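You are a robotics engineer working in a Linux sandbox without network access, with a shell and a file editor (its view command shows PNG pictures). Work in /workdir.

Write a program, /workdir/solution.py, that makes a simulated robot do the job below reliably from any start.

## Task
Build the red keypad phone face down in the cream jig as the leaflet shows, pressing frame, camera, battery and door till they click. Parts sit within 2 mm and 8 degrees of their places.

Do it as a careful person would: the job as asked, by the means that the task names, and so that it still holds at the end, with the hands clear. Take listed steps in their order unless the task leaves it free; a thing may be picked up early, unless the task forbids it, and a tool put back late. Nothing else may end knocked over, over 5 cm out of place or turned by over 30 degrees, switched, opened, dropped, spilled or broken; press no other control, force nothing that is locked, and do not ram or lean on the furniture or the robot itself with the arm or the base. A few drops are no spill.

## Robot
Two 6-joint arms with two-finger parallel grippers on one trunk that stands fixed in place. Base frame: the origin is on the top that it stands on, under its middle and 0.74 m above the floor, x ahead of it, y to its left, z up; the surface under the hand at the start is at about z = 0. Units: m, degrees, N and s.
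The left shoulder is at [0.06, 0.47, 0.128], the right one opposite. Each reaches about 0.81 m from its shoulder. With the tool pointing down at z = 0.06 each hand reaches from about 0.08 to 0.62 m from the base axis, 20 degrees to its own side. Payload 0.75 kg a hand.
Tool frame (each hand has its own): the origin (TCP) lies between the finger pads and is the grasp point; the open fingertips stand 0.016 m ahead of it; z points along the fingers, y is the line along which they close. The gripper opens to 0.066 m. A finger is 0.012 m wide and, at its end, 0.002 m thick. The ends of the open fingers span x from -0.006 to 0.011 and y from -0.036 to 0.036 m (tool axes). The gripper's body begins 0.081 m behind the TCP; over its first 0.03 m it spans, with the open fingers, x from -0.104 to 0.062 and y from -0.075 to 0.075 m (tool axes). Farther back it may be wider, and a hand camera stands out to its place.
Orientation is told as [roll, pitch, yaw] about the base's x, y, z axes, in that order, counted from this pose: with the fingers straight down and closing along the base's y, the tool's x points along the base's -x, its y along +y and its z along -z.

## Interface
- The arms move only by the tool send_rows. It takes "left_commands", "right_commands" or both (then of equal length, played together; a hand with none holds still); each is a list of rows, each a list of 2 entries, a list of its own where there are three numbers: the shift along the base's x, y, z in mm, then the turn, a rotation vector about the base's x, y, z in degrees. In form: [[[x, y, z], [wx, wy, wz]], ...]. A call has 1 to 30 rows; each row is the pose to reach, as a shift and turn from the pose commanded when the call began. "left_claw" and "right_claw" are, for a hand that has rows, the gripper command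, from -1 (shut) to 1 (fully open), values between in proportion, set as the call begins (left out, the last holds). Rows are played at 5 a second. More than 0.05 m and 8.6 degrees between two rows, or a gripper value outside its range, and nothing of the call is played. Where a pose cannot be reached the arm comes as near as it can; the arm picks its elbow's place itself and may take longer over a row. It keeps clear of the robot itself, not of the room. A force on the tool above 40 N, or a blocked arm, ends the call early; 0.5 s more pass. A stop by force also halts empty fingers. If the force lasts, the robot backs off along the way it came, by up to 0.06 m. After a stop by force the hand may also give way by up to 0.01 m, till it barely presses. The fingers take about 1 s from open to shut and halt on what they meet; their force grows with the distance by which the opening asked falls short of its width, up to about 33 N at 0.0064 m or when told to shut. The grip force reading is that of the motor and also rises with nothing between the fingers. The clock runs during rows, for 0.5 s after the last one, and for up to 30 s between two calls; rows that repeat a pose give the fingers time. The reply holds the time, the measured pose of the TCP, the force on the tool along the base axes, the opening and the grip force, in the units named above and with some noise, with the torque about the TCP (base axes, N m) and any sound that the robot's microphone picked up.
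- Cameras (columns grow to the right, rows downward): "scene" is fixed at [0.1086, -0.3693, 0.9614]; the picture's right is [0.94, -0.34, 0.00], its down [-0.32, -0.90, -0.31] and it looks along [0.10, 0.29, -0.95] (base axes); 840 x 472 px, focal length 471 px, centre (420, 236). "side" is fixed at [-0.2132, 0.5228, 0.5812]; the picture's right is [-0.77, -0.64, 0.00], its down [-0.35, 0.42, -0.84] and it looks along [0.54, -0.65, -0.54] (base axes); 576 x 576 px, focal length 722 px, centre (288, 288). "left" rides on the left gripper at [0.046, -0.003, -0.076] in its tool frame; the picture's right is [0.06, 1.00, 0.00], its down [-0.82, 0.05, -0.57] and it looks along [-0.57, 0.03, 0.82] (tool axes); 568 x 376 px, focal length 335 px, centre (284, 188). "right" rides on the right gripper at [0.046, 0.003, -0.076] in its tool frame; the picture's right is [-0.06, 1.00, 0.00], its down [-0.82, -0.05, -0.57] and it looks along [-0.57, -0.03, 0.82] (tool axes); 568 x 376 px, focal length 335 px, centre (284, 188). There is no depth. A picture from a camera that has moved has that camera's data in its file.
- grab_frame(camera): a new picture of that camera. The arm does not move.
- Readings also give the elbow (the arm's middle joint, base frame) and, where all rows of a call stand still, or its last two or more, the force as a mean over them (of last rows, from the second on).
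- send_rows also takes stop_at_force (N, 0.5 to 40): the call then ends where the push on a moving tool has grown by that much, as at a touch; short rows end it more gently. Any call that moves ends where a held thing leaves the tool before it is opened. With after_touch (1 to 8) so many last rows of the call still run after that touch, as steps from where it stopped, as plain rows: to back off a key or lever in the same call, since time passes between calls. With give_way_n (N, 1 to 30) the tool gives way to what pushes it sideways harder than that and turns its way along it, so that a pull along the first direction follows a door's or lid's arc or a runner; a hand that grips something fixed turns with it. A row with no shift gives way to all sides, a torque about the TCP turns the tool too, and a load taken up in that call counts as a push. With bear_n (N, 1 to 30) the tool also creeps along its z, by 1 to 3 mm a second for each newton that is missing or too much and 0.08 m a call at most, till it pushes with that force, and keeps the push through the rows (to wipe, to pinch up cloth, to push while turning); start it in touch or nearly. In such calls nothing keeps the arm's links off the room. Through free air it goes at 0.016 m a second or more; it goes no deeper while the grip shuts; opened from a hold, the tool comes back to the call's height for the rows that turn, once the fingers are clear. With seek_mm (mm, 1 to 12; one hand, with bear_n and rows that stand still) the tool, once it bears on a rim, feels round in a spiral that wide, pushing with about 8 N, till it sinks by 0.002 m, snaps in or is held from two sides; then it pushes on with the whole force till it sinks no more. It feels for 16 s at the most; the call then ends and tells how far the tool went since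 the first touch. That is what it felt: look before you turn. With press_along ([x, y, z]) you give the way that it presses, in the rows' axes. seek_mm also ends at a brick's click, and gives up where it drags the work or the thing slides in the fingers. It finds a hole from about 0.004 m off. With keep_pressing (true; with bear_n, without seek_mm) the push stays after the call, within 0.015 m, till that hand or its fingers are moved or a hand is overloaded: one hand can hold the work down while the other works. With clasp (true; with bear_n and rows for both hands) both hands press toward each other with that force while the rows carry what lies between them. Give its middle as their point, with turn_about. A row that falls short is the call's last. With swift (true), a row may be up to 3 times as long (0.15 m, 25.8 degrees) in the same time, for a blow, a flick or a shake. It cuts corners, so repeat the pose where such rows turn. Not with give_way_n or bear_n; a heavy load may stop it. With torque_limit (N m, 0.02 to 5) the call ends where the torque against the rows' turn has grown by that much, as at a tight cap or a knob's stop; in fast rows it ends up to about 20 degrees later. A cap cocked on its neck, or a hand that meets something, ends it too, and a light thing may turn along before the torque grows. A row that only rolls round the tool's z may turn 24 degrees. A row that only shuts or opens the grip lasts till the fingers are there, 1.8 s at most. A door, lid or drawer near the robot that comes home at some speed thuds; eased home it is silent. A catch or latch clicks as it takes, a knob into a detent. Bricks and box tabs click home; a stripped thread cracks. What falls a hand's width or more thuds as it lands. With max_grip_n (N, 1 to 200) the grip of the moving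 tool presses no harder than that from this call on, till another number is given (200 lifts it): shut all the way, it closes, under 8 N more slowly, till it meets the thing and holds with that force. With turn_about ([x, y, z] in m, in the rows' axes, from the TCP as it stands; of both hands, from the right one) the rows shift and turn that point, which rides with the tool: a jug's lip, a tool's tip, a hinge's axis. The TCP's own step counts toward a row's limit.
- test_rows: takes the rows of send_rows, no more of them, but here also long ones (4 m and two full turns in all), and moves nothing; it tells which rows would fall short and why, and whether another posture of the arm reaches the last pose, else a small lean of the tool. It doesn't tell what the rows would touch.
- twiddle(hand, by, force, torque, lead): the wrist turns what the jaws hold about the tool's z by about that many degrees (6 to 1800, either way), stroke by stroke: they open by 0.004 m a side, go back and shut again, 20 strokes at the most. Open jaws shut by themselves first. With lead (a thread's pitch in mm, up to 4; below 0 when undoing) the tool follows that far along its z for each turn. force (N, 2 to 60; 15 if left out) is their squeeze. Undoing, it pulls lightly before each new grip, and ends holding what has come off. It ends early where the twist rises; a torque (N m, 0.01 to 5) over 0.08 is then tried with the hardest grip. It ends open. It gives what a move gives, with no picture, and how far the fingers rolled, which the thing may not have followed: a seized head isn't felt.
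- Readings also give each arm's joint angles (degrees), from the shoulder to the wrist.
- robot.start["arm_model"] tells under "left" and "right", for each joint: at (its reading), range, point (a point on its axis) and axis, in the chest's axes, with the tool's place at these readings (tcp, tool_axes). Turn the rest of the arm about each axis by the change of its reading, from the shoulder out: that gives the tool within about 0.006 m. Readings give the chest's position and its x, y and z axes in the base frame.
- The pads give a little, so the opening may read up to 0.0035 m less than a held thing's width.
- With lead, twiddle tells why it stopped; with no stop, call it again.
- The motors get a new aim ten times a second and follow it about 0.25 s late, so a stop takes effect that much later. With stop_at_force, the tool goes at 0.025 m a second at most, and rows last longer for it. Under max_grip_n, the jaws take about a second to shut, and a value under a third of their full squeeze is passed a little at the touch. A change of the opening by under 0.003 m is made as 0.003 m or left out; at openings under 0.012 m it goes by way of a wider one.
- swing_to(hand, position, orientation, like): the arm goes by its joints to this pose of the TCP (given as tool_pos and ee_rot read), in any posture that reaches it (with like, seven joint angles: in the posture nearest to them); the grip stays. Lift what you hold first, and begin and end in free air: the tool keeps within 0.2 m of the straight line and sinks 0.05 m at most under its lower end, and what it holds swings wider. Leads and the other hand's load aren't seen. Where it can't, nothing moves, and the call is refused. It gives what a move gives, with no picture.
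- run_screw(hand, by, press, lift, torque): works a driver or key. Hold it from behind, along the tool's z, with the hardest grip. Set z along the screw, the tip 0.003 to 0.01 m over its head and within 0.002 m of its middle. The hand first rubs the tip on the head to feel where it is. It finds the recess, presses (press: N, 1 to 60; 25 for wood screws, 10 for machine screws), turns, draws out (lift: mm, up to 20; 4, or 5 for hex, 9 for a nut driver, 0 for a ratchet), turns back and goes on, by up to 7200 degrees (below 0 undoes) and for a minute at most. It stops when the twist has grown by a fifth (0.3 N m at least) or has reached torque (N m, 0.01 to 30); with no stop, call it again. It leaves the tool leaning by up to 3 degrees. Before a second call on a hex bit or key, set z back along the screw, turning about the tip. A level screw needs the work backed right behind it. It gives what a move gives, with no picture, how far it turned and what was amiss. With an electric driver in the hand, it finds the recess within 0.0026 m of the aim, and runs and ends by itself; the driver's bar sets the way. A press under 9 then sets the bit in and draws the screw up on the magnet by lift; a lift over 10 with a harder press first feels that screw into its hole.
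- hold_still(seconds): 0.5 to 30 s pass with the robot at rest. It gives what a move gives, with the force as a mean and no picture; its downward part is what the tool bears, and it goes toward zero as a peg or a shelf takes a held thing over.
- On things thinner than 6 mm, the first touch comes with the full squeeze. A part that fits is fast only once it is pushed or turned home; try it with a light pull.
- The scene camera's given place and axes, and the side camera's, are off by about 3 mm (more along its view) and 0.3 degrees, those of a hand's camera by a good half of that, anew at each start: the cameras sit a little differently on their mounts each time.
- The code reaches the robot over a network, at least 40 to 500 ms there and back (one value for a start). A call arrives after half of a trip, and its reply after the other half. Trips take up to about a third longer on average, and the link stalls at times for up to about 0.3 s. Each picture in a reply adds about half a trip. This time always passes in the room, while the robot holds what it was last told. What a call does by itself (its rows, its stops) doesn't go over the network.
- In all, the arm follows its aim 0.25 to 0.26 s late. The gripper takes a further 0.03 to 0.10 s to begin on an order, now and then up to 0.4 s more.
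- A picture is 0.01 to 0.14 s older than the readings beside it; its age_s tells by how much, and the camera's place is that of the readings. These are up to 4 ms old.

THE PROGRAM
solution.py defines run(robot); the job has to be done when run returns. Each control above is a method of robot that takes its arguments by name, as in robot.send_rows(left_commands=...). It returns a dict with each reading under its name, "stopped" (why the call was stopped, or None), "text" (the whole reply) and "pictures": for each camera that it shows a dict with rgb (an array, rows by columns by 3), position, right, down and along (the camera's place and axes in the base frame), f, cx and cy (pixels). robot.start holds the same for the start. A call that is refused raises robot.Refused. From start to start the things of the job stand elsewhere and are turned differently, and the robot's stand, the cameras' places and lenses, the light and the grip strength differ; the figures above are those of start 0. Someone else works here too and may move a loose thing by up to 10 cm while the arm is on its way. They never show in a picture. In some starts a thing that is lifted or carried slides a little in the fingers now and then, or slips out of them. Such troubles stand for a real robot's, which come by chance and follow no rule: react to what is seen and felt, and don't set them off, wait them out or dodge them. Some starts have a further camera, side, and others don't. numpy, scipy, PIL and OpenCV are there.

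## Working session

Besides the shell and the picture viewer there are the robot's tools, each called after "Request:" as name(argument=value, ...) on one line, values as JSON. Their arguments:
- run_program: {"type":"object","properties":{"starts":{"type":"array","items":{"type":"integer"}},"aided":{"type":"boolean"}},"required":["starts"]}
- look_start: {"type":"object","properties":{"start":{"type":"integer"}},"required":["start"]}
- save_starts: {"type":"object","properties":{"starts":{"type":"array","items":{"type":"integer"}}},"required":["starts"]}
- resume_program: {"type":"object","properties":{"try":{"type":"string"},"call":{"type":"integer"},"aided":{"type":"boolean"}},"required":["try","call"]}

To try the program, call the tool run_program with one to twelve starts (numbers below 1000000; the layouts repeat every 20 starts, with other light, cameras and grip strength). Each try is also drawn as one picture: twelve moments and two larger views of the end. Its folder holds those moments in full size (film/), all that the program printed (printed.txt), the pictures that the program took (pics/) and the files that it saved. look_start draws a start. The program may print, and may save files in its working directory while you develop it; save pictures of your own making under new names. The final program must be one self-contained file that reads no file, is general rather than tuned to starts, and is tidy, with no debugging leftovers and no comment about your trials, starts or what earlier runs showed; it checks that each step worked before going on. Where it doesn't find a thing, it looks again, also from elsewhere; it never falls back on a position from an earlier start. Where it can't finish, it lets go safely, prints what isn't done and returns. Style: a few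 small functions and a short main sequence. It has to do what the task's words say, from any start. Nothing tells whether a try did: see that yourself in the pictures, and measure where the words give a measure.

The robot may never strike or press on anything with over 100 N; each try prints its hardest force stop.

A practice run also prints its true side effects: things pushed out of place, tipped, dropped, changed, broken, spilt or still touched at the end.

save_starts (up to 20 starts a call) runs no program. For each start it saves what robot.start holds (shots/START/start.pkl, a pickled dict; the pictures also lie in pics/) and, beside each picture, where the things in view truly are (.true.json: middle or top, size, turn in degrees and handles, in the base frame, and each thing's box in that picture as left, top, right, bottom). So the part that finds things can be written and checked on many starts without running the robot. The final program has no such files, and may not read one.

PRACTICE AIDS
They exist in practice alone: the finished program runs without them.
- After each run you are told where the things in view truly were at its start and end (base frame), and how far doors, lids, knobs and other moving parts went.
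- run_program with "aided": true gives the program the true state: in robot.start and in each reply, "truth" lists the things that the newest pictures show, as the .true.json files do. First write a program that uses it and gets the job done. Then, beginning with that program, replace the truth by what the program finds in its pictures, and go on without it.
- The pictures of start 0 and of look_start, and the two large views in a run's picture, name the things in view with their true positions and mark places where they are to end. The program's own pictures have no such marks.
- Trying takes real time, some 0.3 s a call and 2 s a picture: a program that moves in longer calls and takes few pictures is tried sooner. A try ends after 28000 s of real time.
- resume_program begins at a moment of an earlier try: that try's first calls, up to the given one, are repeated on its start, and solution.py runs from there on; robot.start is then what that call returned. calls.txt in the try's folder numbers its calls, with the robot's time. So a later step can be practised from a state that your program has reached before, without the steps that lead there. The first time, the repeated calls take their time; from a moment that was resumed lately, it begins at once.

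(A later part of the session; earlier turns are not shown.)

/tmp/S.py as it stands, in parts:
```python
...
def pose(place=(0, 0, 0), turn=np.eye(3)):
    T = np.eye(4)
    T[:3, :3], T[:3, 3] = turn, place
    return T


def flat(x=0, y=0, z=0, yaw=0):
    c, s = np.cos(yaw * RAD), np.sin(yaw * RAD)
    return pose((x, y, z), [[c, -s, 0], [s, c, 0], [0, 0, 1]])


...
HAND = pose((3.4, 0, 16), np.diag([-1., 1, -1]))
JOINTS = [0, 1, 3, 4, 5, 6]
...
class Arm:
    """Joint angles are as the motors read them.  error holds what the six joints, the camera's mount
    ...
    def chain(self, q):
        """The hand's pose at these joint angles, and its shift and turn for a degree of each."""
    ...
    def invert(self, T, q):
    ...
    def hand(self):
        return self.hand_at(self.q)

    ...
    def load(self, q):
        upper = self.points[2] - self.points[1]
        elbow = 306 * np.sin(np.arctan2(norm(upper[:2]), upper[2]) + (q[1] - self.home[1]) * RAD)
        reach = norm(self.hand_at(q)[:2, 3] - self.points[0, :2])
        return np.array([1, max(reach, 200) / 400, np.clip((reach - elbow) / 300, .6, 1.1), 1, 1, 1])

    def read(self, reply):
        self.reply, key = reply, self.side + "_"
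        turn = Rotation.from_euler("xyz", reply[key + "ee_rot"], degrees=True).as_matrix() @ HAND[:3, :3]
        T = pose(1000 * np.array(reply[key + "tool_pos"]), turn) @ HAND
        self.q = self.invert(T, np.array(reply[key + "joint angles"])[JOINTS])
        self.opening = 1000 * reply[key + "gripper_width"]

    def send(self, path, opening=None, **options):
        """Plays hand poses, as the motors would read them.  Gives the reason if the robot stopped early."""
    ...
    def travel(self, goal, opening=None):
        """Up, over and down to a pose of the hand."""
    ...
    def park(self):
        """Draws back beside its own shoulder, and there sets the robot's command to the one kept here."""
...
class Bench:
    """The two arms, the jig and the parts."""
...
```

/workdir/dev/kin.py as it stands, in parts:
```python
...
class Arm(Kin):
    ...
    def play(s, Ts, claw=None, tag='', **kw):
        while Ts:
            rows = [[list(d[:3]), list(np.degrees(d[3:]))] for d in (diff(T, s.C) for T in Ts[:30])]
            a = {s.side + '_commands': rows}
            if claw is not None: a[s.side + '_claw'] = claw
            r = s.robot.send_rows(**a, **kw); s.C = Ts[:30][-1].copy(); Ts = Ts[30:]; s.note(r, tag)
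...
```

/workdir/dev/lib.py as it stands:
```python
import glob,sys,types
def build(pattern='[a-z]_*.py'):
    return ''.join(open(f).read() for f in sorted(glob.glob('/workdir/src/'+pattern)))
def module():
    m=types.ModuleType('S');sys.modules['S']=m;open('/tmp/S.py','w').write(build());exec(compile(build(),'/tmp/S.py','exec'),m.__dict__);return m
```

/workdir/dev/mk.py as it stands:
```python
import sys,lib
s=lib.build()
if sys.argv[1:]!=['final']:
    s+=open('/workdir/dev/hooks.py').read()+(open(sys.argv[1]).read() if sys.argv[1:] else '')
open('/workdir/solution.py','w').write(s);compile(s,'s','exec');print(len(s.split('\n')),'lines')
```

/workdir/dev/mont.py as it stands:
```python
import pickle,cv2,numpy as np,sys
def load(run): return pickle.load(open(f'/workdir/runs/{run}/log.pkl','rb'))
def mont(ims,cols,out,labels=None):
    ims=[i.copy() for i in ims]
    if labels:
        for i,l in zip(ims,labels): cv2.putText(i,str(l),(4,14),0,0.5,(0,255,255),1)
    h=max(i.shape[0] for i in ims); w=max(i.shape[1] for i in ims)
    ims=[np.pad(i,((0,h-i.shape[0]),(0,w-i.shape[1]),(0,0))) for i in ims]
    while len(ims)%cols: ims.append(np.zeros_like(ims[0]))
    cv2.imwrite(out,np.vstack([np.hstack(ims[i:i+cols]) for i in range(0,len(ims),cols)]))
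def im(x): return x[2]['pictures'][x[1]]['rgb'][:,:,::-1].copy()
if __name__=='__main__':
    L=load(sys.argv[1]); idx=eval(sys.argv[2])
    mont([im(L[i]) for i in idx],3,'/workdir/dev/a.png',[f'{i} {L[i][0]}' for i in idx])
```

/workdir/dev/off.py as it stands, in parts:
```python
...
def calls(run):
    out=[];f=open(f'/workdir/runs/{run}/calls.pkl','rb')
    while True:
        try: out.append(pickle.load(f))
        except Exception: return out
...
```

```bash
cd /workdir/dev; cat > o5.py <<'E'
from off import *
import sys
run=sys.argv[1];C=calls(run);side=sys.argv[2];a0,a1=int(sys.argv[3]),int(sys.argv[4])
arm=S.Arm(types.SimpleNamespace(start=C[0][2]),side)
cmd=None;prev=None
for n,(name,kw,r) in enumerate(C):
    if r is None or name=='grab_frame': continue
    if name=='swing_to' and kw['hand']==side:
        cmd=S.pose(np.array(kw['position'])*1000,Rotation.from_euler('xyz',kw['orientation'],degrees=True).as_matrix()@S.HAND[:3,:3])
    elif name=='send_rows' and side+'_commands' in kw and cmd is not None:
        p,w=kw[side+'_commands'][-1];cmd=S.pose(cmd[:3,3]+p,Rotation.from_rotvec(w,degrees=True).as_matrix()@cmd[:3,:3])
    elif name!='hold_still': continue
    arm.read(r);qc=arm.invert(cmd@S.HAND,arm.q);raw=np.array(r[side+'_joint angles'])[S.JOINTS]
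    f=lambda v:' '.join('%5.2f'%x if abs(x)<9.9 else '%5.0f'%x for x in v)
    if a0<=n<=a1 and prev is not None and (name!='hold_still' or C[min(n+1,len(C)-1)][0]!='hold_still'):
        print(n,name[:4],'dc',f(qc-prev[0]),'|draw',f(raw-prev[1]),'|lead',f(qc-raw),'|ik-raw',f(arm.q-raw))
    if name!='hold_still' or C[min(n+1,len(C)-1)][0]!='hold_still': prev=qc,raw
E
python o5.py 012_start0 left 0 70
```

```text
5 send dc    45    62   -58  0.21 -4.56   -26 |draw    44    62   -58  0.50 -4.20   -26 |lead  0.28 -0.50 -0.83 -0.07 -0.25 -0.09 |ik-raw -0.01  0.03 -0.06 -0.08  0.02  0.04
10 hold dc -0.00  0.00 -0.00  0.00  0.00 -0.00 |draw  0.00  0.10 -0.20 -0.10  0.00  0.00 |lead  0.28 -0.60 -0.63  0.03 -0.25 -0.09 |ik-raw  0.03 -0.04  0.06  0.06 -0.03 -0.04
11 send dc -0.54  0.33  2.09 -0.23 -1.68  0.50 |draw  0.00  0.10  1.80 -0.20 -2.00  0.10 |lead -0.26 -0.37 -0.34  0.00  0.06  0.32 |ik-raw -0.01  0.02  0.05 -0.02 -0.10 -0.03
15 hold dc  0.00  0.00 -0.00 -0.00  0.00 -0.00 |draw  0.00  0.10  0.10 -0.10 -0.10  0.00 |lead -0.26 -0.47 -0.44  0.10  0.16  0.32 |ik-raw  0.01  0.03 -0.09 -0.00  0.11 -0.00
16 send dc -0.00  0.39  1.25  0.23 -1.65  0.00 |draw  0.00  0.50  1.00  0.20 -1.00  0.00 |lead -0.26 -0.57 -0.19  0.13 -0.48  0.32 |ik-raw -0.02  0.01 -0.03  0.05  0.01  0.03
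20 hold dc  0.00 -0.00  0.00 -0.00 -0.00  0.00 |draw -0.10  0.10  0.00  0.10  0.00  0.00 |lead -0.16 -0.67 -0.19  0.03 -0.48  0.32 |ik-raw  0.08  0.04 -0.14 -0.09  0.07  0.03
21 send dc -0.00  0.15  0.00  0.00 -0.00 -0.00 |draw  0.00  0.00  0.00  0.00 -0.20  0.00 |lead -0.16 -0.53 -0.19  0.03 -0.28  0.32 |ik-raw  0.02  0.03 -0.07 -0.01  0.04 -0.04
24 hold dc  0.00 -0.00  0.00 -0.00 -0.00  0.00 |draw  0.00  0.00  0.10  0.00  0.00  0.00 |lead -0.16 -0.53 -0.29  0.03 -0.28  0.32 |ik-raw  0.04  0.07 -0.13 -0.05  0.05 -0.01
25 send dc  0.00  0.15  0.00 -0.00 -0.00  0.00 |draw  0.00  0.10  0.00  0.00 -0.20  0.00 |lead -0.16 -0.48 -0.29  0.03 -0.08  0.32 |ik-raw  0.02  0.05 -0.06 -0.01  0.02  0.06
28 hold dc -0.00 -0.00  0.00  0.00 -0.00 -0.00 |draw  0.00  0.10  0.00  0.00  0.00  0.00 |lead -0.16 -0.58 -0.29  0.03 -0.08  0.32 |ik-raw  0.02  0.02 -0.05 -0.05  0.02  0.06
29 send dc  0.00  0.00  0.30 -0.00  0.00  0.00 |draw  0.00  0.00  0.10  0.00  0.00  0.10 |lead -0.16 -0.58 -0.09  0.03 -0.08  0.22 |ik-raw  0.01  0.01 -0.08 -0.05 -0.04 -0.04
32 hold dc  0.00 -0.00  0.00 -0.00 -0.00  0.00 |draw  0.00  0.00  0.00  0.00 -0.10  0.00 |lead -0.16 -0.58 -0.09  0.03  0.02  0.22 |ik-raw -0.02  0.03  0.02  0.01  0.07  0.02
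33 send dc -0.00 -0.00  0.15  0.00 -0.00 -0.00 |draw  0.00  0.00  0.50  0.00 -0.30  0.00 |lead -0.16 -0.58 -0.44  0.03  0.32  0.22 |ik-raw -0.03 -0.00  0.08 -0.03 -0.07  0.02
36 hold dc -0.00 -0.00  0.00  0.00 -0.00 -0.00 |draw  0.00  0.00  0.10  0.00  0.00  0.10 |lead -0.16 -0.58 -0.54  0.03  0.32  0.12 |ik-raw -0.05  0.03  0.02  0.02 -0.01 -0.12
37 send dc  0.60  0.00 -0.00  0.00  0.00  0.00 |draw  0.10  0.10  0.00  0.00  0.30  0.20 |lead  0.34 -0.68 -0.54  0.03  0.02 -0.08 |ik-raw  0.02 -0.07  0.07  0.00 -0.04 -0.04
40 hold dc  0.00  0.00 -0.00 -0.00  0.00  0.00 |draw  0.10  0.00  0.00  0.00  0.00  0.00 |lead  0.24 -0.68 -0.54  0.03  0.02 -0.08 |ik-raw -0.03  0.01 -0.01 -0.03  0.05  0.01
41 send dc  0.10 -0.00  0.00  0.00 -0.00 -0.00 |draw  0.00  0.00  0.10  0.00 -0.30  0.00 |lead  0.34 -0.68 -0.64  0.03  0.32 -0.08 |ik-raw -0.03  0.08 -0.17 -0.01  0.03  0.01
44 hold dc  0.00 -0.00  0.00 -0.00 -0.00  0.00 |draw  0.10  0.00  0.00  0.00 -0.10  0.00 |lead  0.24 -0.68 -0.64  0.03  0.42 -0.08 |ik-raw -0.03 -0.01  0.05 -0.01 -0.01  0.01
45 send dc -0.00  0.00 -0.00  0.00  0.40 -0.00 |draw  0.00  0.00  0.00  0.00  0.50  0.00 |lead  0.24 -0.68 -0.64  0.03  0.32 -0.08 |ik-raw -0.01  0.08 -0.11 -0.02  0.11 -0.06
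48 hold dc  0.00 -0.00  0.00 -0.00 -0.00  0.00 |draw  0.00  0.00  0.00  0.00  0.00  0.00 |lead  0.24 -0.68 -0.64  0.03  0.32 -0.08 |ik-raw  0.02  0.09 -0.09 -0.02  0.08 -0.04
49 send dc  0.00 -0.00  0.00 -0.00  0.40  0.00 |draw  0.00  0.10  0.00  0.00  0.50  0.00 |lead  0.24 -0.78 -0.64  0.03  0.22 -0.08 |ik-raw  0.02 -0.03 -0.01  0.01 -0.04 -0.03
52 hold dc  0.00  0.00 -0.00 -0.00  0.00  0.00 |draw  0.00  0.00  0.00  0.00  0.00  0.00 |lead  0.24 -0.78 -0.64  0.03  0.22 -0.08 |ik-raw  0.06  0.05 -0.13 -0.03  0.09  0.02
53 send dc -0.00  0.00 -0.00  0.00  0.00  1.00 |draw  0.10  0.00  0.00  0.10  0.20  0.60 |lead  0.14 -0.78 -0.64 -0.07  0.02  0.32 |ik-raw -0.06  0.05 -0.12  0.04  0.05 -0.03
56 hold dc  0.00 -0.00  0.00 -0.00 -0.00  0.00 |draw  0.00  0.00  0.00  0.00 -0.10  0.10 |lead  0.14 -0.78 -0.64 -0.07  0.12  0.22 |ik-raw -0.02  0.06 -0.13 -0.04  0.11  0.02
57 send dc -0.00 -0.00  0.00  0.60 -0.00  0.00 |draw  0.00  0.00  0.00  0.40  0.20  0.00 |lead  0.14 -0.78 -0.64  0.13 -0.08  0.22 |ik-raw -0.05 -0.04  0.06 -0.03 -0.12  0.01
60 hold dc  0.00  0.00 -0.00 -0.00  0.00  0.00 |draw  0.00  0.00  0.00  0.10 -0.20  0.00 |lead  0.14 -0.78 -0.64  0.03  0.12  0.22 |ik-raw -0.04  0.08 -0.14  0.00  0.10 -0.00
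61 send dc  0.00 -0.00  0.00 -0.00 -0.00  0.00 |draw  0.00  0.00  0.00 -0.10  0.00  0.00 |lead  0.14 -0.78 -0.64  0.13  0.12  0.22 |ik-raw -0.01  0.06 -0.08  0.01  0.03  0.05
```

```bash
cd /workdir/dev; cat > x3.py <<'E'
def main(robot):
    b = Bench(robot); a = b.arms[0]; b.arms[1].park(); a.park()
    f=lambda v:' '.join('%5.2f'%x for x in v)
    def raw(tag, d, n=1, rest=0):
        c = a.command.copy(); r0 = np.array(a.reply['left_joint angles'])[JOINTS]; h0 = a.hand[:3,3]
        P = [a.chain(c + np.array(d) * (k + 1) / n)[0] for k in range(n)]
        a.send(P + P[-1:] * rest); r1 = np.array(a.reply['left_joint angles'])[JOINTS]
        print(tag, f(d), '|', f(r1 - r0), '|', f(a.command - r1), '|', f(a.hand[:3,3] - h0))
    a.travel(flat(260, 0, 70, -90)); E = np.eye(6)
    raw('centre', a.q + a.play.mean(0) * a.load(a.q) - a.command, 2, 3)
    for k in range(6): raw('tiny', E[0] * .005 * (-1) ** k)
    for k in range(6): raw('w.1 ', E[0] * .1 * (-1) ** k)
    for k in range(4): raw('w.1r', E[0] * .1 * (-1) ** k, 1, 3)
    for k in range(8): raw('s.06', E[1] * .06)
    for k in range(8): raw('e.1 ', E[2] * .1)
    for k in range(10): raw('p.1 ', E[4] * .1)
    for k in range(8): raw('p.1r', -E[4] * .1, 1, 3)
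E
python mk.py x3.py
```

```text
833 lines
```

Request:
run_program(starts=[0])

```text
start 0: the program ran to its end; ended at 57 s after 56 calls; force stops 0; side effects: none; picture: runs/013_start0/film.png
truly, at the start (base frame, m): front housing middle [0.211, 0.177, 0.02], turned -85.0 degrees; rubber keymat middle [0.286, 0.221, 0.018], turned -85.0 degrees; display module middle [0.292, 0.145, 0.018], turned -85.0 degrees; earpiece middle [0.202, -0.135, 0.018], turned -71.0 degrees; microphone middle [0.218, -0.182, 0.018], turned -71.0 degrees; keypad circuit board middle [0.368, 0.191, 0.017], turned -85.0 degrees; loudspeaker middle [0.272, -0.111, 0.018], turned -71.0 degrees; vibration motor middle [0.29, -0.163, 0.018], turned -71.0 degrees; sim card middle [0.306, -0.211, 0.016], turned -71.0 degrees; middle frame middle [0.235, -0.363, 0.005], turned 177.0 degrees; camera module middle [0.234, -0.23, 0.019], turned -71.0 degrees; keypad battery middle [0.362, -0.133, 0.019], turned -71.0 degrees; battery door middle [0.39, 0.03, 0.004], turned 2.0 degrees; housing parts rest middle [0.291, 0.184, 0.008], turned -85.0 degrees; small parts rest middle [0.296, -0.156, 0.008], turned -71.0 degrees; keypad phone leaflet middle [0.609, -0.037, 0.133], turned -88.0 degrees
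truly, at the end (base frame, m): front housing middle [0.211, 0.177, 0.02], turned -85.0 degrees; rubber keymat middle [0.286, 0.221, 0.018], turned -85.0 degrees; display module middle [0.292, 0.145, 0.018], turned -85.0 degrees; earpiece middle [0.202, -0.135, 0.018], turned -71.0 degrees; microphone middle [0.218, -0.182, 0.018], turned -71.0 degrees; keypad circuit board middle [0.368, 0.191, 0.017], turned -85.0 degrees; loudspeaker middle [0.272, -0.111, 0.018], turned -71.0 degrees; vibration motor middle [0.29, -0.163, 0.018], turned -71.0 degrees; sim card middle [0.306, -0.211, 0.016], turned -71.0 degrees; middle frame middle [0.235, -0.363, 0.005], turned 177.0 degrees; camera module middle [0.234, -0.23, 0.019], turned -71.0 degrees; keypad battery middle [0.362, -0.133, 0.019], turned -71.0 degrees; battery door middle [0.39, 0.03, 0.004], turned 2.0 degrees; small parts rest middle [0.296, -0.156, 0.008], turned -71.0 degrees; housing parts rest middle [0.291, 0.184, 0.008], turned -85.0 degrees; keypad phone leaflet middle [0.609, -0.037, 0.133], turned -88.0 degrees
9
p.1   0.00  0.00  0.00  0.00  0.10  0.00 |  0.00  0.00  0.10  0.00 -0.20  0.00 |  0.01 -0.73 -0.16  0.15  0.07  0.13 | -0.00  0.10 -1.00
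p.1   0.00  0.00  0.00  0.00  0.10  0.00 |  0.00  0.10  0.10  0.00  0.00  0.00 |  0.01 -0.83 -0.26  0.15  0.17  0.13 | -0.20  0.13 -0.69
p.1   0.00  0.00  0.00  0.00  0.10  0.00 |  0.00  0.00  0.00  0.00  0.50  0.00 |  0.01 -0.83 -0.26  0.15 -0.23  0.13 | -0.76  1.91  0.03
p.1   0.00  0.00  0.00  0.00  0.10  0.00 |  0.00  0.00  0.00  0.00  0.00  0.00 |  0.01 -0.83 -0.26  0.15 -0.13  0.13 | -0.00 -0.10  0.00
p.1   0.00  0.00  0.00  0.00  0.10  0.00 |  0.00  0.00  0.00  0.00  0.00  0.00 |  0.01 -0.83 -0.26  0.15 -0.03  0.13 |  0.01  0.00 -0.10
p.1   0.00  0.00  0.00  0.00  0.10  0.00 |  0.00  0.00  0.00  0.00  0.00  0.00 |  0.01 -0.83 -0.26  0.15  0.07  0.13 | -0.00 -0.00 -0.10
p.1   0.00  0.00  0.00  0.00  0.10  0.00 |  0.00  0.00  0.00  0.00  0.00  0.00 |  0.01 -0.83 -0.26  0.15  0.17  0.13 | -0.10  0.03  0.01
p.1   0.00  0.00  0.00  0.00  0.10  0.00 |  0.00  0.00  0.00  0.10  0.10  0.00 |  0.01 -0.83 -0.26  0.05  0.17  0.13 | -0.66  0.00  0.10
p.1   0.00  0.00  0.00  0.00  0.10  0.00 |  0.00  0.00  0.00  0.00  0.40  0.00 |  0.01 -0.84 -0.26  0.05 -0.13  0.13 | -0.63  1.28 -0.08
p.1   0.00  0.00  0.00  0.00  0.10  0.00 |  0.00  0.00  0.00  0.00  0.00  0.00 |  0.01 -0.84 -0.26  0.05 -0.03  0.13 |  0.00  0.00  0.00
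p.1r -0.00 -0.00 -0.00 -0.00 -0.10 -0.00 |  0.00  0.00  0.00  0.00  0.00  0.00 |  0.01 -0.84 -0.26  0.05 -0.13  0.13 | -0.03  0.10 -0.10
p.1r -0.00 -0.00 -0.00 -0.00 -0.10 -0.00 |  0.00  0.00  0.00  0.00  0.00  0.00 |  0.01 -0.84 -0.26  0.05 -0.23  0.13 | -0.00  0.03 -0.09
p.1r -0.00 -0.00 -0.00 -0.00 -0.10 -0.00 |  0.00  0.00  0.00  0.00  0.00  0.00 |  0.01 -0.84 -0.26  0.05 -0.33  0.13 | -0.00 -0.10 -0.10
p.1r -0.00 -0.00 -0.00 -0.00 -0.10 -0.00 |  0.00  0.00  0.00  0.00  0.00  0.00 |  0.01 -0.84 -0.26  0.05 -0.43  0.13 |  0.03 -0.10 -0.00
p.1r -0.00 -0.00 -0.00 -0.00 -0.10 -0.00 |  0.00  0.10  0.00  0.00  0.00  0.00 |  0.01 -0.94 -0.26  0.05 -0.53  0.13 |  0.10 -0.03  0.09
p.1r -0.00 -0.00 -0.00 -0.00 -0.10 -0.00 |  0.00  0.00 -0.10  0.00  0.00  0.00 |  0.01 -0.94 -0.16  0.05 -0.63  0.13 |  0.00 -0.10 -0.00
p.1r -0.00 -0.00 -0.00 -0.00 -0.10 -0.00 |  0.00  0.00  0.00  0.10 -0.40  0.00 |  0.01 -0.94 -0.16 -0.05 -0.33  0.13 |  0.63 -1.61 -0.23
p.1r -0.00 -0.00 -0.00 -0.00 -0.10 -0.00 |  0.00  0.00  0.00  0.00  0.00  0.00 |  0.01 -0.94 -0.16 -0.05 -0.43  0.13 |  0.00  0.10 -0.10
calls 56 sim 56.6 real 63 cpu 1
```

```bash
cd /workdir; head -34 runs/013_start0/printed.txt
```

```text
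centre -0.36 -0.83  0.53  0.11  0.08  0.11 |  0.00  0.00  0.00  0.20  0.10 -0.10 |  0.01 -1.20 -0.58 -0.15 -0.01  0.13 | -0.42 -0.43  0.39
tiny  0.01  0.00  0.00  0.00  0.00  0.00 |  0.00  0.00  0.00  0.00  0.00  0.00 |  0.02 -1.20 -0.58 -0.15 -0.01  0.13 |  0.00  0.00  0.00
tiny -0.01 -0.00 -0.00 -0.00 -0.00 -0.00 |  0.00  0.00  0.00  0.00  0.00  0.00 |  0.01 -1.20 -0.58 -0.15 -0.01  0.13 |  0.00  0.00  0.00
tiny  0.01  0.00  0.00  0.00  0.00  0.00 |  0.00  0.00  0.00  0.00  0.00  0.00 |  0.02 -1.20 -0.58 -0.15 -0.01  0.13 | -0.00  0.00  0.10
tiny -0.01 -0.00 -0.00 -0.00 -0.00 -0.00 |  0.00  0.00  0.00  0.00  0.00  0.00 |  0.01 -1.21 -0.58 -0.15 -0.01  0.13 |  0.00  0.00  0.00
tiny  0.01  0.00  0.00  0.00  0.00  0.00 |  0.00  0.00  0.00  0.00  0.00  0.00 |  0.02 -1.21 -0.58 -0.15 -0.01  0.13 |  0.00  0.00  0.00
tiny -0.01 -0.00 -0.00 -0.00 -0.00 -0.00 |  0.00  0.00  0.00  0.00  0.00  0.00 |  0.01 -1.21 -0.58 -0.15 -0.01  0.13 | -0.20  0.10  0.00
w.1   0.10  0.00  0.00  0.00  0.00  0.00 |  0.00  0.00  0.00  0.00  0.00  0.00 |  0.11 -1.21 -0.58 -0.15 -0.01  0.13 |  0.00  0.00  0.00
w.1  -0.10 -0.00 -0.00 -0.00 -0.00 -0.00 |  0.00  0.00  0.00  0.00  0.00  0.00 |  0.01 -1.21 -0.58 -0.15 -0.01  0.13 |  0.10  0.00 -0.00
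w.1   0.10  0.00  0.00  0.00  0.00  0.00 |  0.00  0.00 -0.10  0.00  0.00  0.00 |  0.11 -1.21 -0.47 -0.15 -0.02  0.13 | -0.00 -0.03  0.09
w.1  -0.10 -0.00 -0.00 -0.00 -0.00 -0.00 |  0.00  0.00  0.10  0.00 -0.10  0.00 |  0.01 -1.21 -0.57 -0.15  0.08  0.13 |  0.00 -0.10 -0.00
w.1   0.10  0.00  0.00  0.00  0.00  0.00 |  0.00  0.00  0.00  0.00  0.00  0.00 |  0.11 -1.21 -0.57 -0.15  0.08  0.13 |  0.00  0.00  0.00
w.1  -0.10 -0.00 -0.00 -0.00 -0.00 -0.00 |  0.00  0.00 -0.10  0.00  0.10  0.00 |  0.01 -1.21 -0.47 -0.15 -0.02  0.13 | -0.00  0.00  0.10
w.1r  0.10  0.00  0.00  0.00  0.00  0.00 |  0.00  0.00  0.00  0.00  0.00  0.00 |  0.11 -1.21 -0.47 -0.15 -0.02  0.13 |  0.00  0.00  0.00
w.1r -0.10 -0.00 -0.00 -0.00 -0.00 -0.00 |  0.00  0.00  0.10  0.00 -0.10  0.00 |  0.01 -1.21 -0.57 -0.15  0.08  0.13 |  0.10 -0.23 -0.01
w.1r  0.10  0.00  0.00  0.00  0.00  0.00 |  0.00  0.00  0.00  0.00  0.00  0.00 |  0.11 -1.21 -0.57 -0.15  0.08  0.13 | -0.10  0.10 -0.00
w.1r -0.10 -0.00 -0.00 -0.00 -0.00 -0.00 |  0.00  0.00  0.00  0.00  0.10  0.00 |  0.01 -1.21 -0.57 -0.15 -0.02  0.13 |  0.00  0.33  0.01
s.06  0.00  0.06  0.00  0.00  0.00  0.00 |  0.00  0.00  0.00  0.00  0.00  0.00 |  0.01 -1.15 -0.57 -0.15 -0.02  0.13 | -0.00 -0.10  0.10
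s.06  0.00  0.06  0.00  0.00  0.00  0.00 |  0.00  0.00  0.00  0.00 -0.10  0.00 |  0.01 -1.09 -0.57 -0.15  0.08  0.13 |  0.10 -0.23 -0.01
s.06  0.00  0.06  0.00  0.00  0.00  0.00 |  0.00  0.00  0.00  0.00  0.20  0.00 |  0.01 -1.03 -0.57 -0.15 -0.12  0.13 | -0.33  0.76  0.11
s.06  0.00  0.06  0.00  0.00  0.00  0.00 |  0.00  0.00 -0.10  0.00  0.00  0.00 |  0.01 -0.97 -0.47 -0.15 -0.12  0.13 |  0.10 -0.10 -0.00
s.06  0.00  0.06  0.00  0.00  0.00  0.00 |  0.00  0.00  0.00  0.00  0.00  0.00 |  0.01 -0.91 -0.47 -0.15 -0.12  0.13 |  0.00  0.00  0.00
s.06  0.00  0.06  0.00  0.00  0.00  0.00 |  0.00  0.00  0.00  0.00 -0.10  0.00 |  0.01 -0.85 -0.47 -0.15 -0.02  0.13 |  0.23 -0.43 -0.01
s.06  0.00  0.06  0.00  0.00  0.00  0.00 |  0.00  0.00  0.00  0.00 -0.10  0.00 |  0.01 -0.79 -0.47 -0.15  0.07  0.13 |  0.10 -0.43 -0.11
s.06  0.00  0.06  0.00  0.00  0.00  0.00 |  0.00  0.00  0.10  0.00 -0.10  0.00 |  0.01 -0.73 -0.56 -0.15  0.17  0.13 |  0.10 -0.43 -0.01
e.1   0.00  0.00  0.10  0.00  0.00  0.00 |  0.00  0.00  0.00 -0.30  0.00  0.00 |  0.01 -0.73 -0.46  0.15  0.17  0.13 |  1.48  0.66 -0.19
e.1   0.00  0.00  0.10  0.00  0.00  0.00 |  0.00  0.00  0.00  0.00  0.00  0.00 |  0.01 -0.73 -0.36  0.15  0.17  0.13 | -0.10  0.20 -0.10
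e.1   0.00  0.00  0.10  0.00  0.00  0.00 |  0.00  0.00  0.00  0.00  0.30  0.00 |  0.01 -0.73 -0.26  0.15 -0.13  0.13 | -0.73  1.21 -0.28
e.1   0.00  0.00  0.10  0.00  0.00  0.00 |  0.00  0.00  0.00  0.00  0.00  0.00 |  0.01 -0.73 -0.16  0.15 -0.13  0.13 | -0.10 -0.00 -0.10
e.1   0.00  0.00  0.10  0.00  0.00  0.00 |  0.00  0.00  0.00  0.00  0.00  0.00 |  0.01 -0.73 -0.06  0.15 -0.13  0.13 | -0.03  0.10 -0.10
e.1   0.00  0.00  0.10  0.00  0.00  0.00 |  0.00  0.00  0.20  0.00 -0.10  0.00 |  0.01 -0.73 -0.16  0.15 -0.03  0.13 | -0.30  0.43 -0.99
e.1   0.00  0.00  0.10  0.00  0.00  0.00 |  0.00  0.00  0.10  0.00  0.10  0.00 |  0.01 -0.73 -0.16  0.15 -0.13  0.13 | -0.20  0.53 -0.09
e.1   0.00  0.00  0.10  0.00  0.00  0.00 |  0.00  0.00  0.00  0.00  0.10  0.00 |  0.01 -0.73 -0.06  0.15 -0.23  0.13 | -0.13  0.33 -0.09
p.1   0.00  0.00  0.00  0.00  0.10  0.00 |  0.00  0.00  0.10  0.00 -0.20  0.00 |  0.01 -0.73 -0.16  0.15  0.07  0.13 | -0.00  0.10 -1.00
```

```bash
cd /workdir/dev; cat > o6.py <<'E'
from off import *
def series(run,side):
    C=calls(run);arm=S.Arm(types.SimpleNamespace(start=C[0][2]),side);cmd=None;out=[]
    for n,(name,kw,r) in enumerate(C):
        if r is None or name=='grab_frame': continue
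        if name=='swing_to' and kw['hand']==side:
            cmd=S.pose(np.array(kw['position'])*1000,Rotation.from_euler('xyz',kw['orientation'],degrees=True).as_matrix()@S.HAND[:3,:3])
        elif name=='send_rows' and side+'_commands' in kw and cmd is not None:
            p,w=kw[side+'_commands'][-1];cmd=S.pose(cmd[:3,3]+p,Rotation.from_rotvec(w,degrees=True).as_matrix()@cmd[:3,:3])
        else: continue
        arm.read(r);qc=arm.invert(cmd@S.HAND,arm.q);J=arm.chain(qc)[1]
        out.append((n,cmd.copy(),qc,np.array(r[side+'_joint angles'])[S.JOINTS],J,arm.hand))
    return arm,out
if __name__=='__main__':
    arm,D=series('013_start0','left')
    for n,T,qc,q,J,H in D[19:]:
        print(n,T[:3,3],'rpy',Rotation.from_matrix(T[:3,:3]@S.HAND[:3,:3]).as_euler('xyz',degrees=True),'quat',(Rotation.from_matrix(T[:3,:3]).as_quat()*1000).round(1),'q',q[1:])
E
python o6.py
```

```text
23 [261.03  -5.97  99.77] rpy [  0.45  -1.73 -90.  ] quat [707.  707.   -7.9  13.5] q [ 34.4  66.3   0.4  79.3 -23.2]
24 [261.02  -5.95  99.23] rpy [  0.43  -1.67 -90.  ] quat [707.  707.   -7.7  13. ] q [ 34.4  66.3   0.4  79.2 -23.2]
25 [261.01  -5.92  98.69] rpy [  0.41  -1.62 -90.  ] quat [707.  707.   -7.5  12.5] q [ 34.4  66.3   0.4  79.4 -23.2]
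26 [261.    -5.89  98.15] rpy [  0.38  -1.56 -90.  ] quat [707.  707.1  -7.3  12. ] q [ 34.4  66.2   0.4  79.4 -23.2]
27 [260.98  -5.86  97.61] rpy [  0.36  -1.51 -90.  ] quat [707.  707.1  -7.1  11.5] q [ 34.4  66.2   0.4  79.4 -23.2]
28 [260.97  -5.83  97.06] rpy [  0.34  -1.45 -90.  ] quat [707.  707.1  -6.9  11. ] q [ 34.4  66.2   0.4  79.3 -23.2]
29 [260.96  -5.8   96.52] rpy [  0.31  -1.4  -90.  ] quat [707.  707.1  -6.7  10.6] q [ 34.4  66.2   0.4  79.2 -23.2]
30 [260.95  -5.77  95.98] rpy [  0.29  -1.34 -90.  ] quat [707.  707.1  -6.5  10.1] q [ 34.4  66.3   0.4  79.1 -23.2]
31 [260.78  -5.37  95.46] rpy [  0.25  -1.25 -90.  ] quat [707.  707.1  -6.2   9.3] q [ 34.4  66.3   0.1  79.1 -23.2]
32 [260.61  -4.97  94.94] rpy [  0.21  -1.16 -90.  ] quat [707.  707.1  -5.8   8.5] q [ 34.4  66.3   0.1  79.1 -23.2]
33 [260.43  -4.57  94.41] rpy [  0.17  -1.07 -90.  ] quat [707.1 707.1  -5.5   7.6] q [ 34.4  66.3   0.1  79.4 -23.2]
34 [260.26  -4.17  93.89] rpy [  0.13  -0.97 -90.  ] quat [707.1 707.1  -5.2   6.8] q [ 34.4  66.3   0.1  79.4 -23.2]
35 [260.09  -3.76  93.37] rpy [  0.09  -0.88 -90.  ] quat [707.1 707.1  -4.9   6. ] q [ 34.4  66.3   0.1  79.4 -23.2]
36 [259.92  -3.36  92.85] rpy [  0.06  -0.79 -90.  ] quat [707.1 707.1  -4.5   5.2] q [ 34.4  66.5   0.1  79.3 -23.2]
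37 [259.75  -2.95  92.33] rpy [  0.02  -0.7  -90.  ] quat [707.1 707.1  -4.2   4.4] q [ 34.4  66.6   0.1  79.4 -23.2]
38 [259.58  -2.55  91.81] rpy [ -0.02  -0.61 -89.99] quat [707.1 707.1  -3.9   3.6] q [ 34.4  66.6   0.1  79.5 -23.2]
39 [259.44  -2.23  91.81] rpy [ -0.06  -0.51 -89.99] quat [707.1 707.1  -3.6   2.8] q [ 34.4  66.7   0.1  79.3 -23.2]
40 [259.31  -1.91  91.81] rpy [ -0.1   -0.42 -89.99] quat [707.1 707.1  -3.2   2. ] q [ 34.5  66.8   0.1  79.3 -23.2]
41 [259.17  -1.58  91.8 ] rpy [ -0.14  -0.33 -90.  ] quat [707.1 707.1  -2.9   1.2] q [ 34.5  66.8   0.1  79.8 -23.2]
42 [259.03  -1.26  91.8 ] rpy [ -0.18  -0.24 -90.  ] quat [707.1 707.1  -2.6   0.4] q [ 34.5  66.8   0.1  79.8 -23.2]
43 [258.9   -0.94  91.8 ] rpy [ -0.22  -0.15 -90.  ] quat [707.1 707.1  -2.2  -0.4] q [ 34.5  66.8   0.1  79.8 -23.2]
44 [258.76  -0.62  91.8 ] rpy [ -0.26  -0.05 -90.  ] quat [707.1 707.1  -1.9  -1.3] q [ 34.5  66.8   0.1  79.8 -23.2]
45 [258.62  -0.3   91.8 ] rpy [ -0.3    0.04 -90.  ] quat [707.1 707.1  -1.6  -2.1] q [ 34.5  66.8   0.1  79.8 -23.2]
46 [258.49   0.02  91.81] rpy [ -0.34   0.13 -90.  ] quat [707.1 707.1  -1.3  -2.9] q [ 34.5  66.8   0.2  79.9 -23.2]
47 [258.35   0.34  91.81] rpy [ -0.37   0.22 -90.  ] quat [707.1 707.1  -0.9  -3.7] q [ 34.5  66.8   0.2  80.3 -23.2]
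48 [258.21   0.66  91.81] rpy [ -0.41   0.31 -90.  ] quat [707.1 707.1  -0.6  -4.5] q [ 34.5  66.8   0.2  80.3 -23.2]
49 [258.35   0.34  91.81] rpy [ -0.37   0.22 -90.  ] quat [707.1 707.1  -0.9  -3.7] q [ 34.5  66.8   0.2  80.3 -23.2]
50 [258.49   0.02  91.81] rpy [ -0.34   0.13 -90.  ] quat [707.1 707.1  -1.3  -2.9] q [ 34.5  66.8   0.2  80.3 -23.2]
51 [258.62  -0.3   91.8 ] rpy [ -0.3    0.04 -90.  ] quat [707.1 707.1  -1.6  -2.1] q [ 34.5  66.8   0.2  80.3 -23.2]
52 [258.76  -0.62  91.8 ] rpy [ -0.26  -0.05 -90.  ] quat [707.1 707.1  -1.9  -1.3] q [ 34.5  66.8   0.2  80.3 -23.2]
53 [258.9   -0.94  91.8 ] rpy [ -0.22  -0.15 -90.  ] quat [707.1 707.1  -2.2  -0.4] q [ 34.6  66.8   0.2  80.3 -23.2]
54 [259.03  -1.26  91.8 ] rpy [ -0.18  -0.24 -90.  ] quat [707.1 707.1  -2.6   0.4] q [ 34.6  66.7   0.2  80.3 -23.2]
55 [259.17  -1.58  91.8 ] rpy [ -0.14  -0.33 -90.  ] quat [707.1 707.1  -2.9   1.2] q [ 34.6  66.7   0.3  79.9 -23.2]
56 [259.31  -1.91  91.81] rpy [ -0.1   -0.42 -89.99] quat [707.1 707.1  -3.2   2. ] q [ 34.6  66.7   0.3  79.9 -23.2]
```

```bash
cd /workdir; ls; ls src dev runs; wc -l src/*.py; cat src/a_geo.py
```

```text
dev
pics
runs
shots
solution.py
src
start0
dev:
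Ts.pkl
a.png
b.png
base0.py
base1.py
cal.pkl
calcam.py
f1.py
f2.py
gba.pkl
gba.py
hooks.py
hous.pkl
k1.py
kin.py
lib.py
m1.py
m2.py
m3.py
m4.py
m5.py
m6.py
mk.py
mont.py
n1.py
n2.py
n3.py
n4.py
n5.py
n6.py
n7.py
o1.py
o2.py
o3.py
o4.py
o5.py
o6.py
off.py
s1.py
sheet.py
sheet0.png
sheet1.png
sheet2.png
sheet3.png
top.py
tops.png
vis.py
x1.py
x2.py
x3.py

runs:
002_start3
003_start0
004_start0
005_start0
006_start0
006_start5
007_start0
008_start0
009_start0
010_start0
011_start0
012_start0
013_start0

src:
a_geo.py
b_vision.py
c_parts.py
d_arm.py
e_task.py
  107 src/a_geo.py
  144 src/b_vision.py
   80 src/c_parts.py
  208 src/d_arm.py
  212 src/e_task.py
  751 total
"""Builds the keypad phone in its jig.  Lengths are in mm, poses are 4 x 4 matrices."""
import contextlib
import copy
import functools
import itertools

import cv2
import numpy as np
from scipy.spatial.transform import Rotation

RAD = np.pi / 180


class Trouble(Exception):
    """A step that could not be done."""


# ---------------------------------------------------------------- poses

def pose(place=(0, 0, 0), turn=np.eye(3)):
    T = np.eye(4)
    T[:3, :3], T[:3, 3] = turn, place
    return T


def flat(x=0, y=0, z=0, yaw=0):
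    c, s = np.cos(yaw * RAD), np.sin(yaw * RAD)
    return pose((x, y, z), [[c, -s, 0], [s, c, 0], [0, 0, 1]])


def nudge(v):
    """Pose from a shift and a rotation vector in degrees."""
    return pose(v[:3], cv2.Rodrigues(np.array(v[3:6], float) * RAD)[0])


def gap(A, B):
    """Shift and rotation vector in degrees that lead from pose B to pose A."""
    turn = Rotation.from_matrix(A[:3, :3] @ B[:3, :3].T).as_rotvec(degrees=True)
    return np.r_[A[:3, 3] - B[:3, 3], turn]


def inv(T):
    return pose(-T[:3, 3] @ T[:3, :3], T[:3, :3].T)


def carry(T, points):
    return np.asarray(points, float) @ T[:3, :3].T + T[:3, 3]


def heading(T):
    return np.arctan2(T[1, 0], T[0, 0]) / RAD


def raised(T, by):
    return flat(z=by) @ T


def wrap(angle, period=360):
    return (angle + period / 2) % period - period / 2


def norm(v):
    return np.linalg.norm(v, axis=-1)


# ---------------------------------------------------------------- edges of things
# An edge sample is a row: point, height of the point when its side faces the camera,
# direction along the edge (counter-clockwise), and the colour change from inside to outside.

LIGHTER, DARKER = (1, 1, 1), (-1, -1, -1)
FROM_RED, TO_RED, FROM_GOLD, FROM_BLUE = (-1, 1, .3), (1, -.5, -.5), (-.6, -1, .6), (1, .3, -.6)


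def samples(points, directions, change, foot=None):
    change = np.tile(np.array(change) / norm(change), (len(points), 1))
    low = points[:, 2] if foot is None else np.full(len(points), foot)
    return np.c_[points, low, directions / norm(directions)[:, None], change]


def line(a, b, change, foot=None, count=None):
    a, b = np.array(a, float), np.array(b, float)
    count = count or max(2, round(norm(b - a) / 1.6))
    steps = (np.arange(count)[:, None] + .5) / count
    return samples(a + (b - a) * steps, np.tile(b - a, (count, 1)), change, foot)


def disc(x, y, z, radius, change, foot=None, count=16):
    a = (np.arange(count) + .5) * 2 * np.pi / count
    c, s = np.cos(a), np.sin(a)
    return samples(np.c_[x + radius * c, y + radius * s, z + 0 * a], np.c_[-s, c, 0 * a], change, foot)


def panel(x, y, z, length, width, change, corner=.6, foot=None):
    a, b, c = length / 2, width / 2, corner
    sides = [((c - a, -b), (a - c, -b)), ((a, c - b), (a, b - c)), ((a - c, b), (c - a, b)), ((-a, b - c), (-a, c - b))]
    rows = [line((x + p[0], y + p[1], z), (x + q[0], y + q[1], z), change, foot) for p, q in sides]
    if corner > 3:
        ring = disc(x, y, z, corner, change, foot)
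        ring[:, :2] += np.sign(ring[:, :2] - (x, y)) * (a - c, b - c)
        rows.append(ring)
    return np.vstack(rows)



def moved(edges, T):
    points = carry(T, edges[:, :3])
    return np.c_[points, edges[:, 3] + points[:, 2] - edges[:, 2], edges[:, 4:7] @ T[:3, :3].T, edges[:, 7:]]
```

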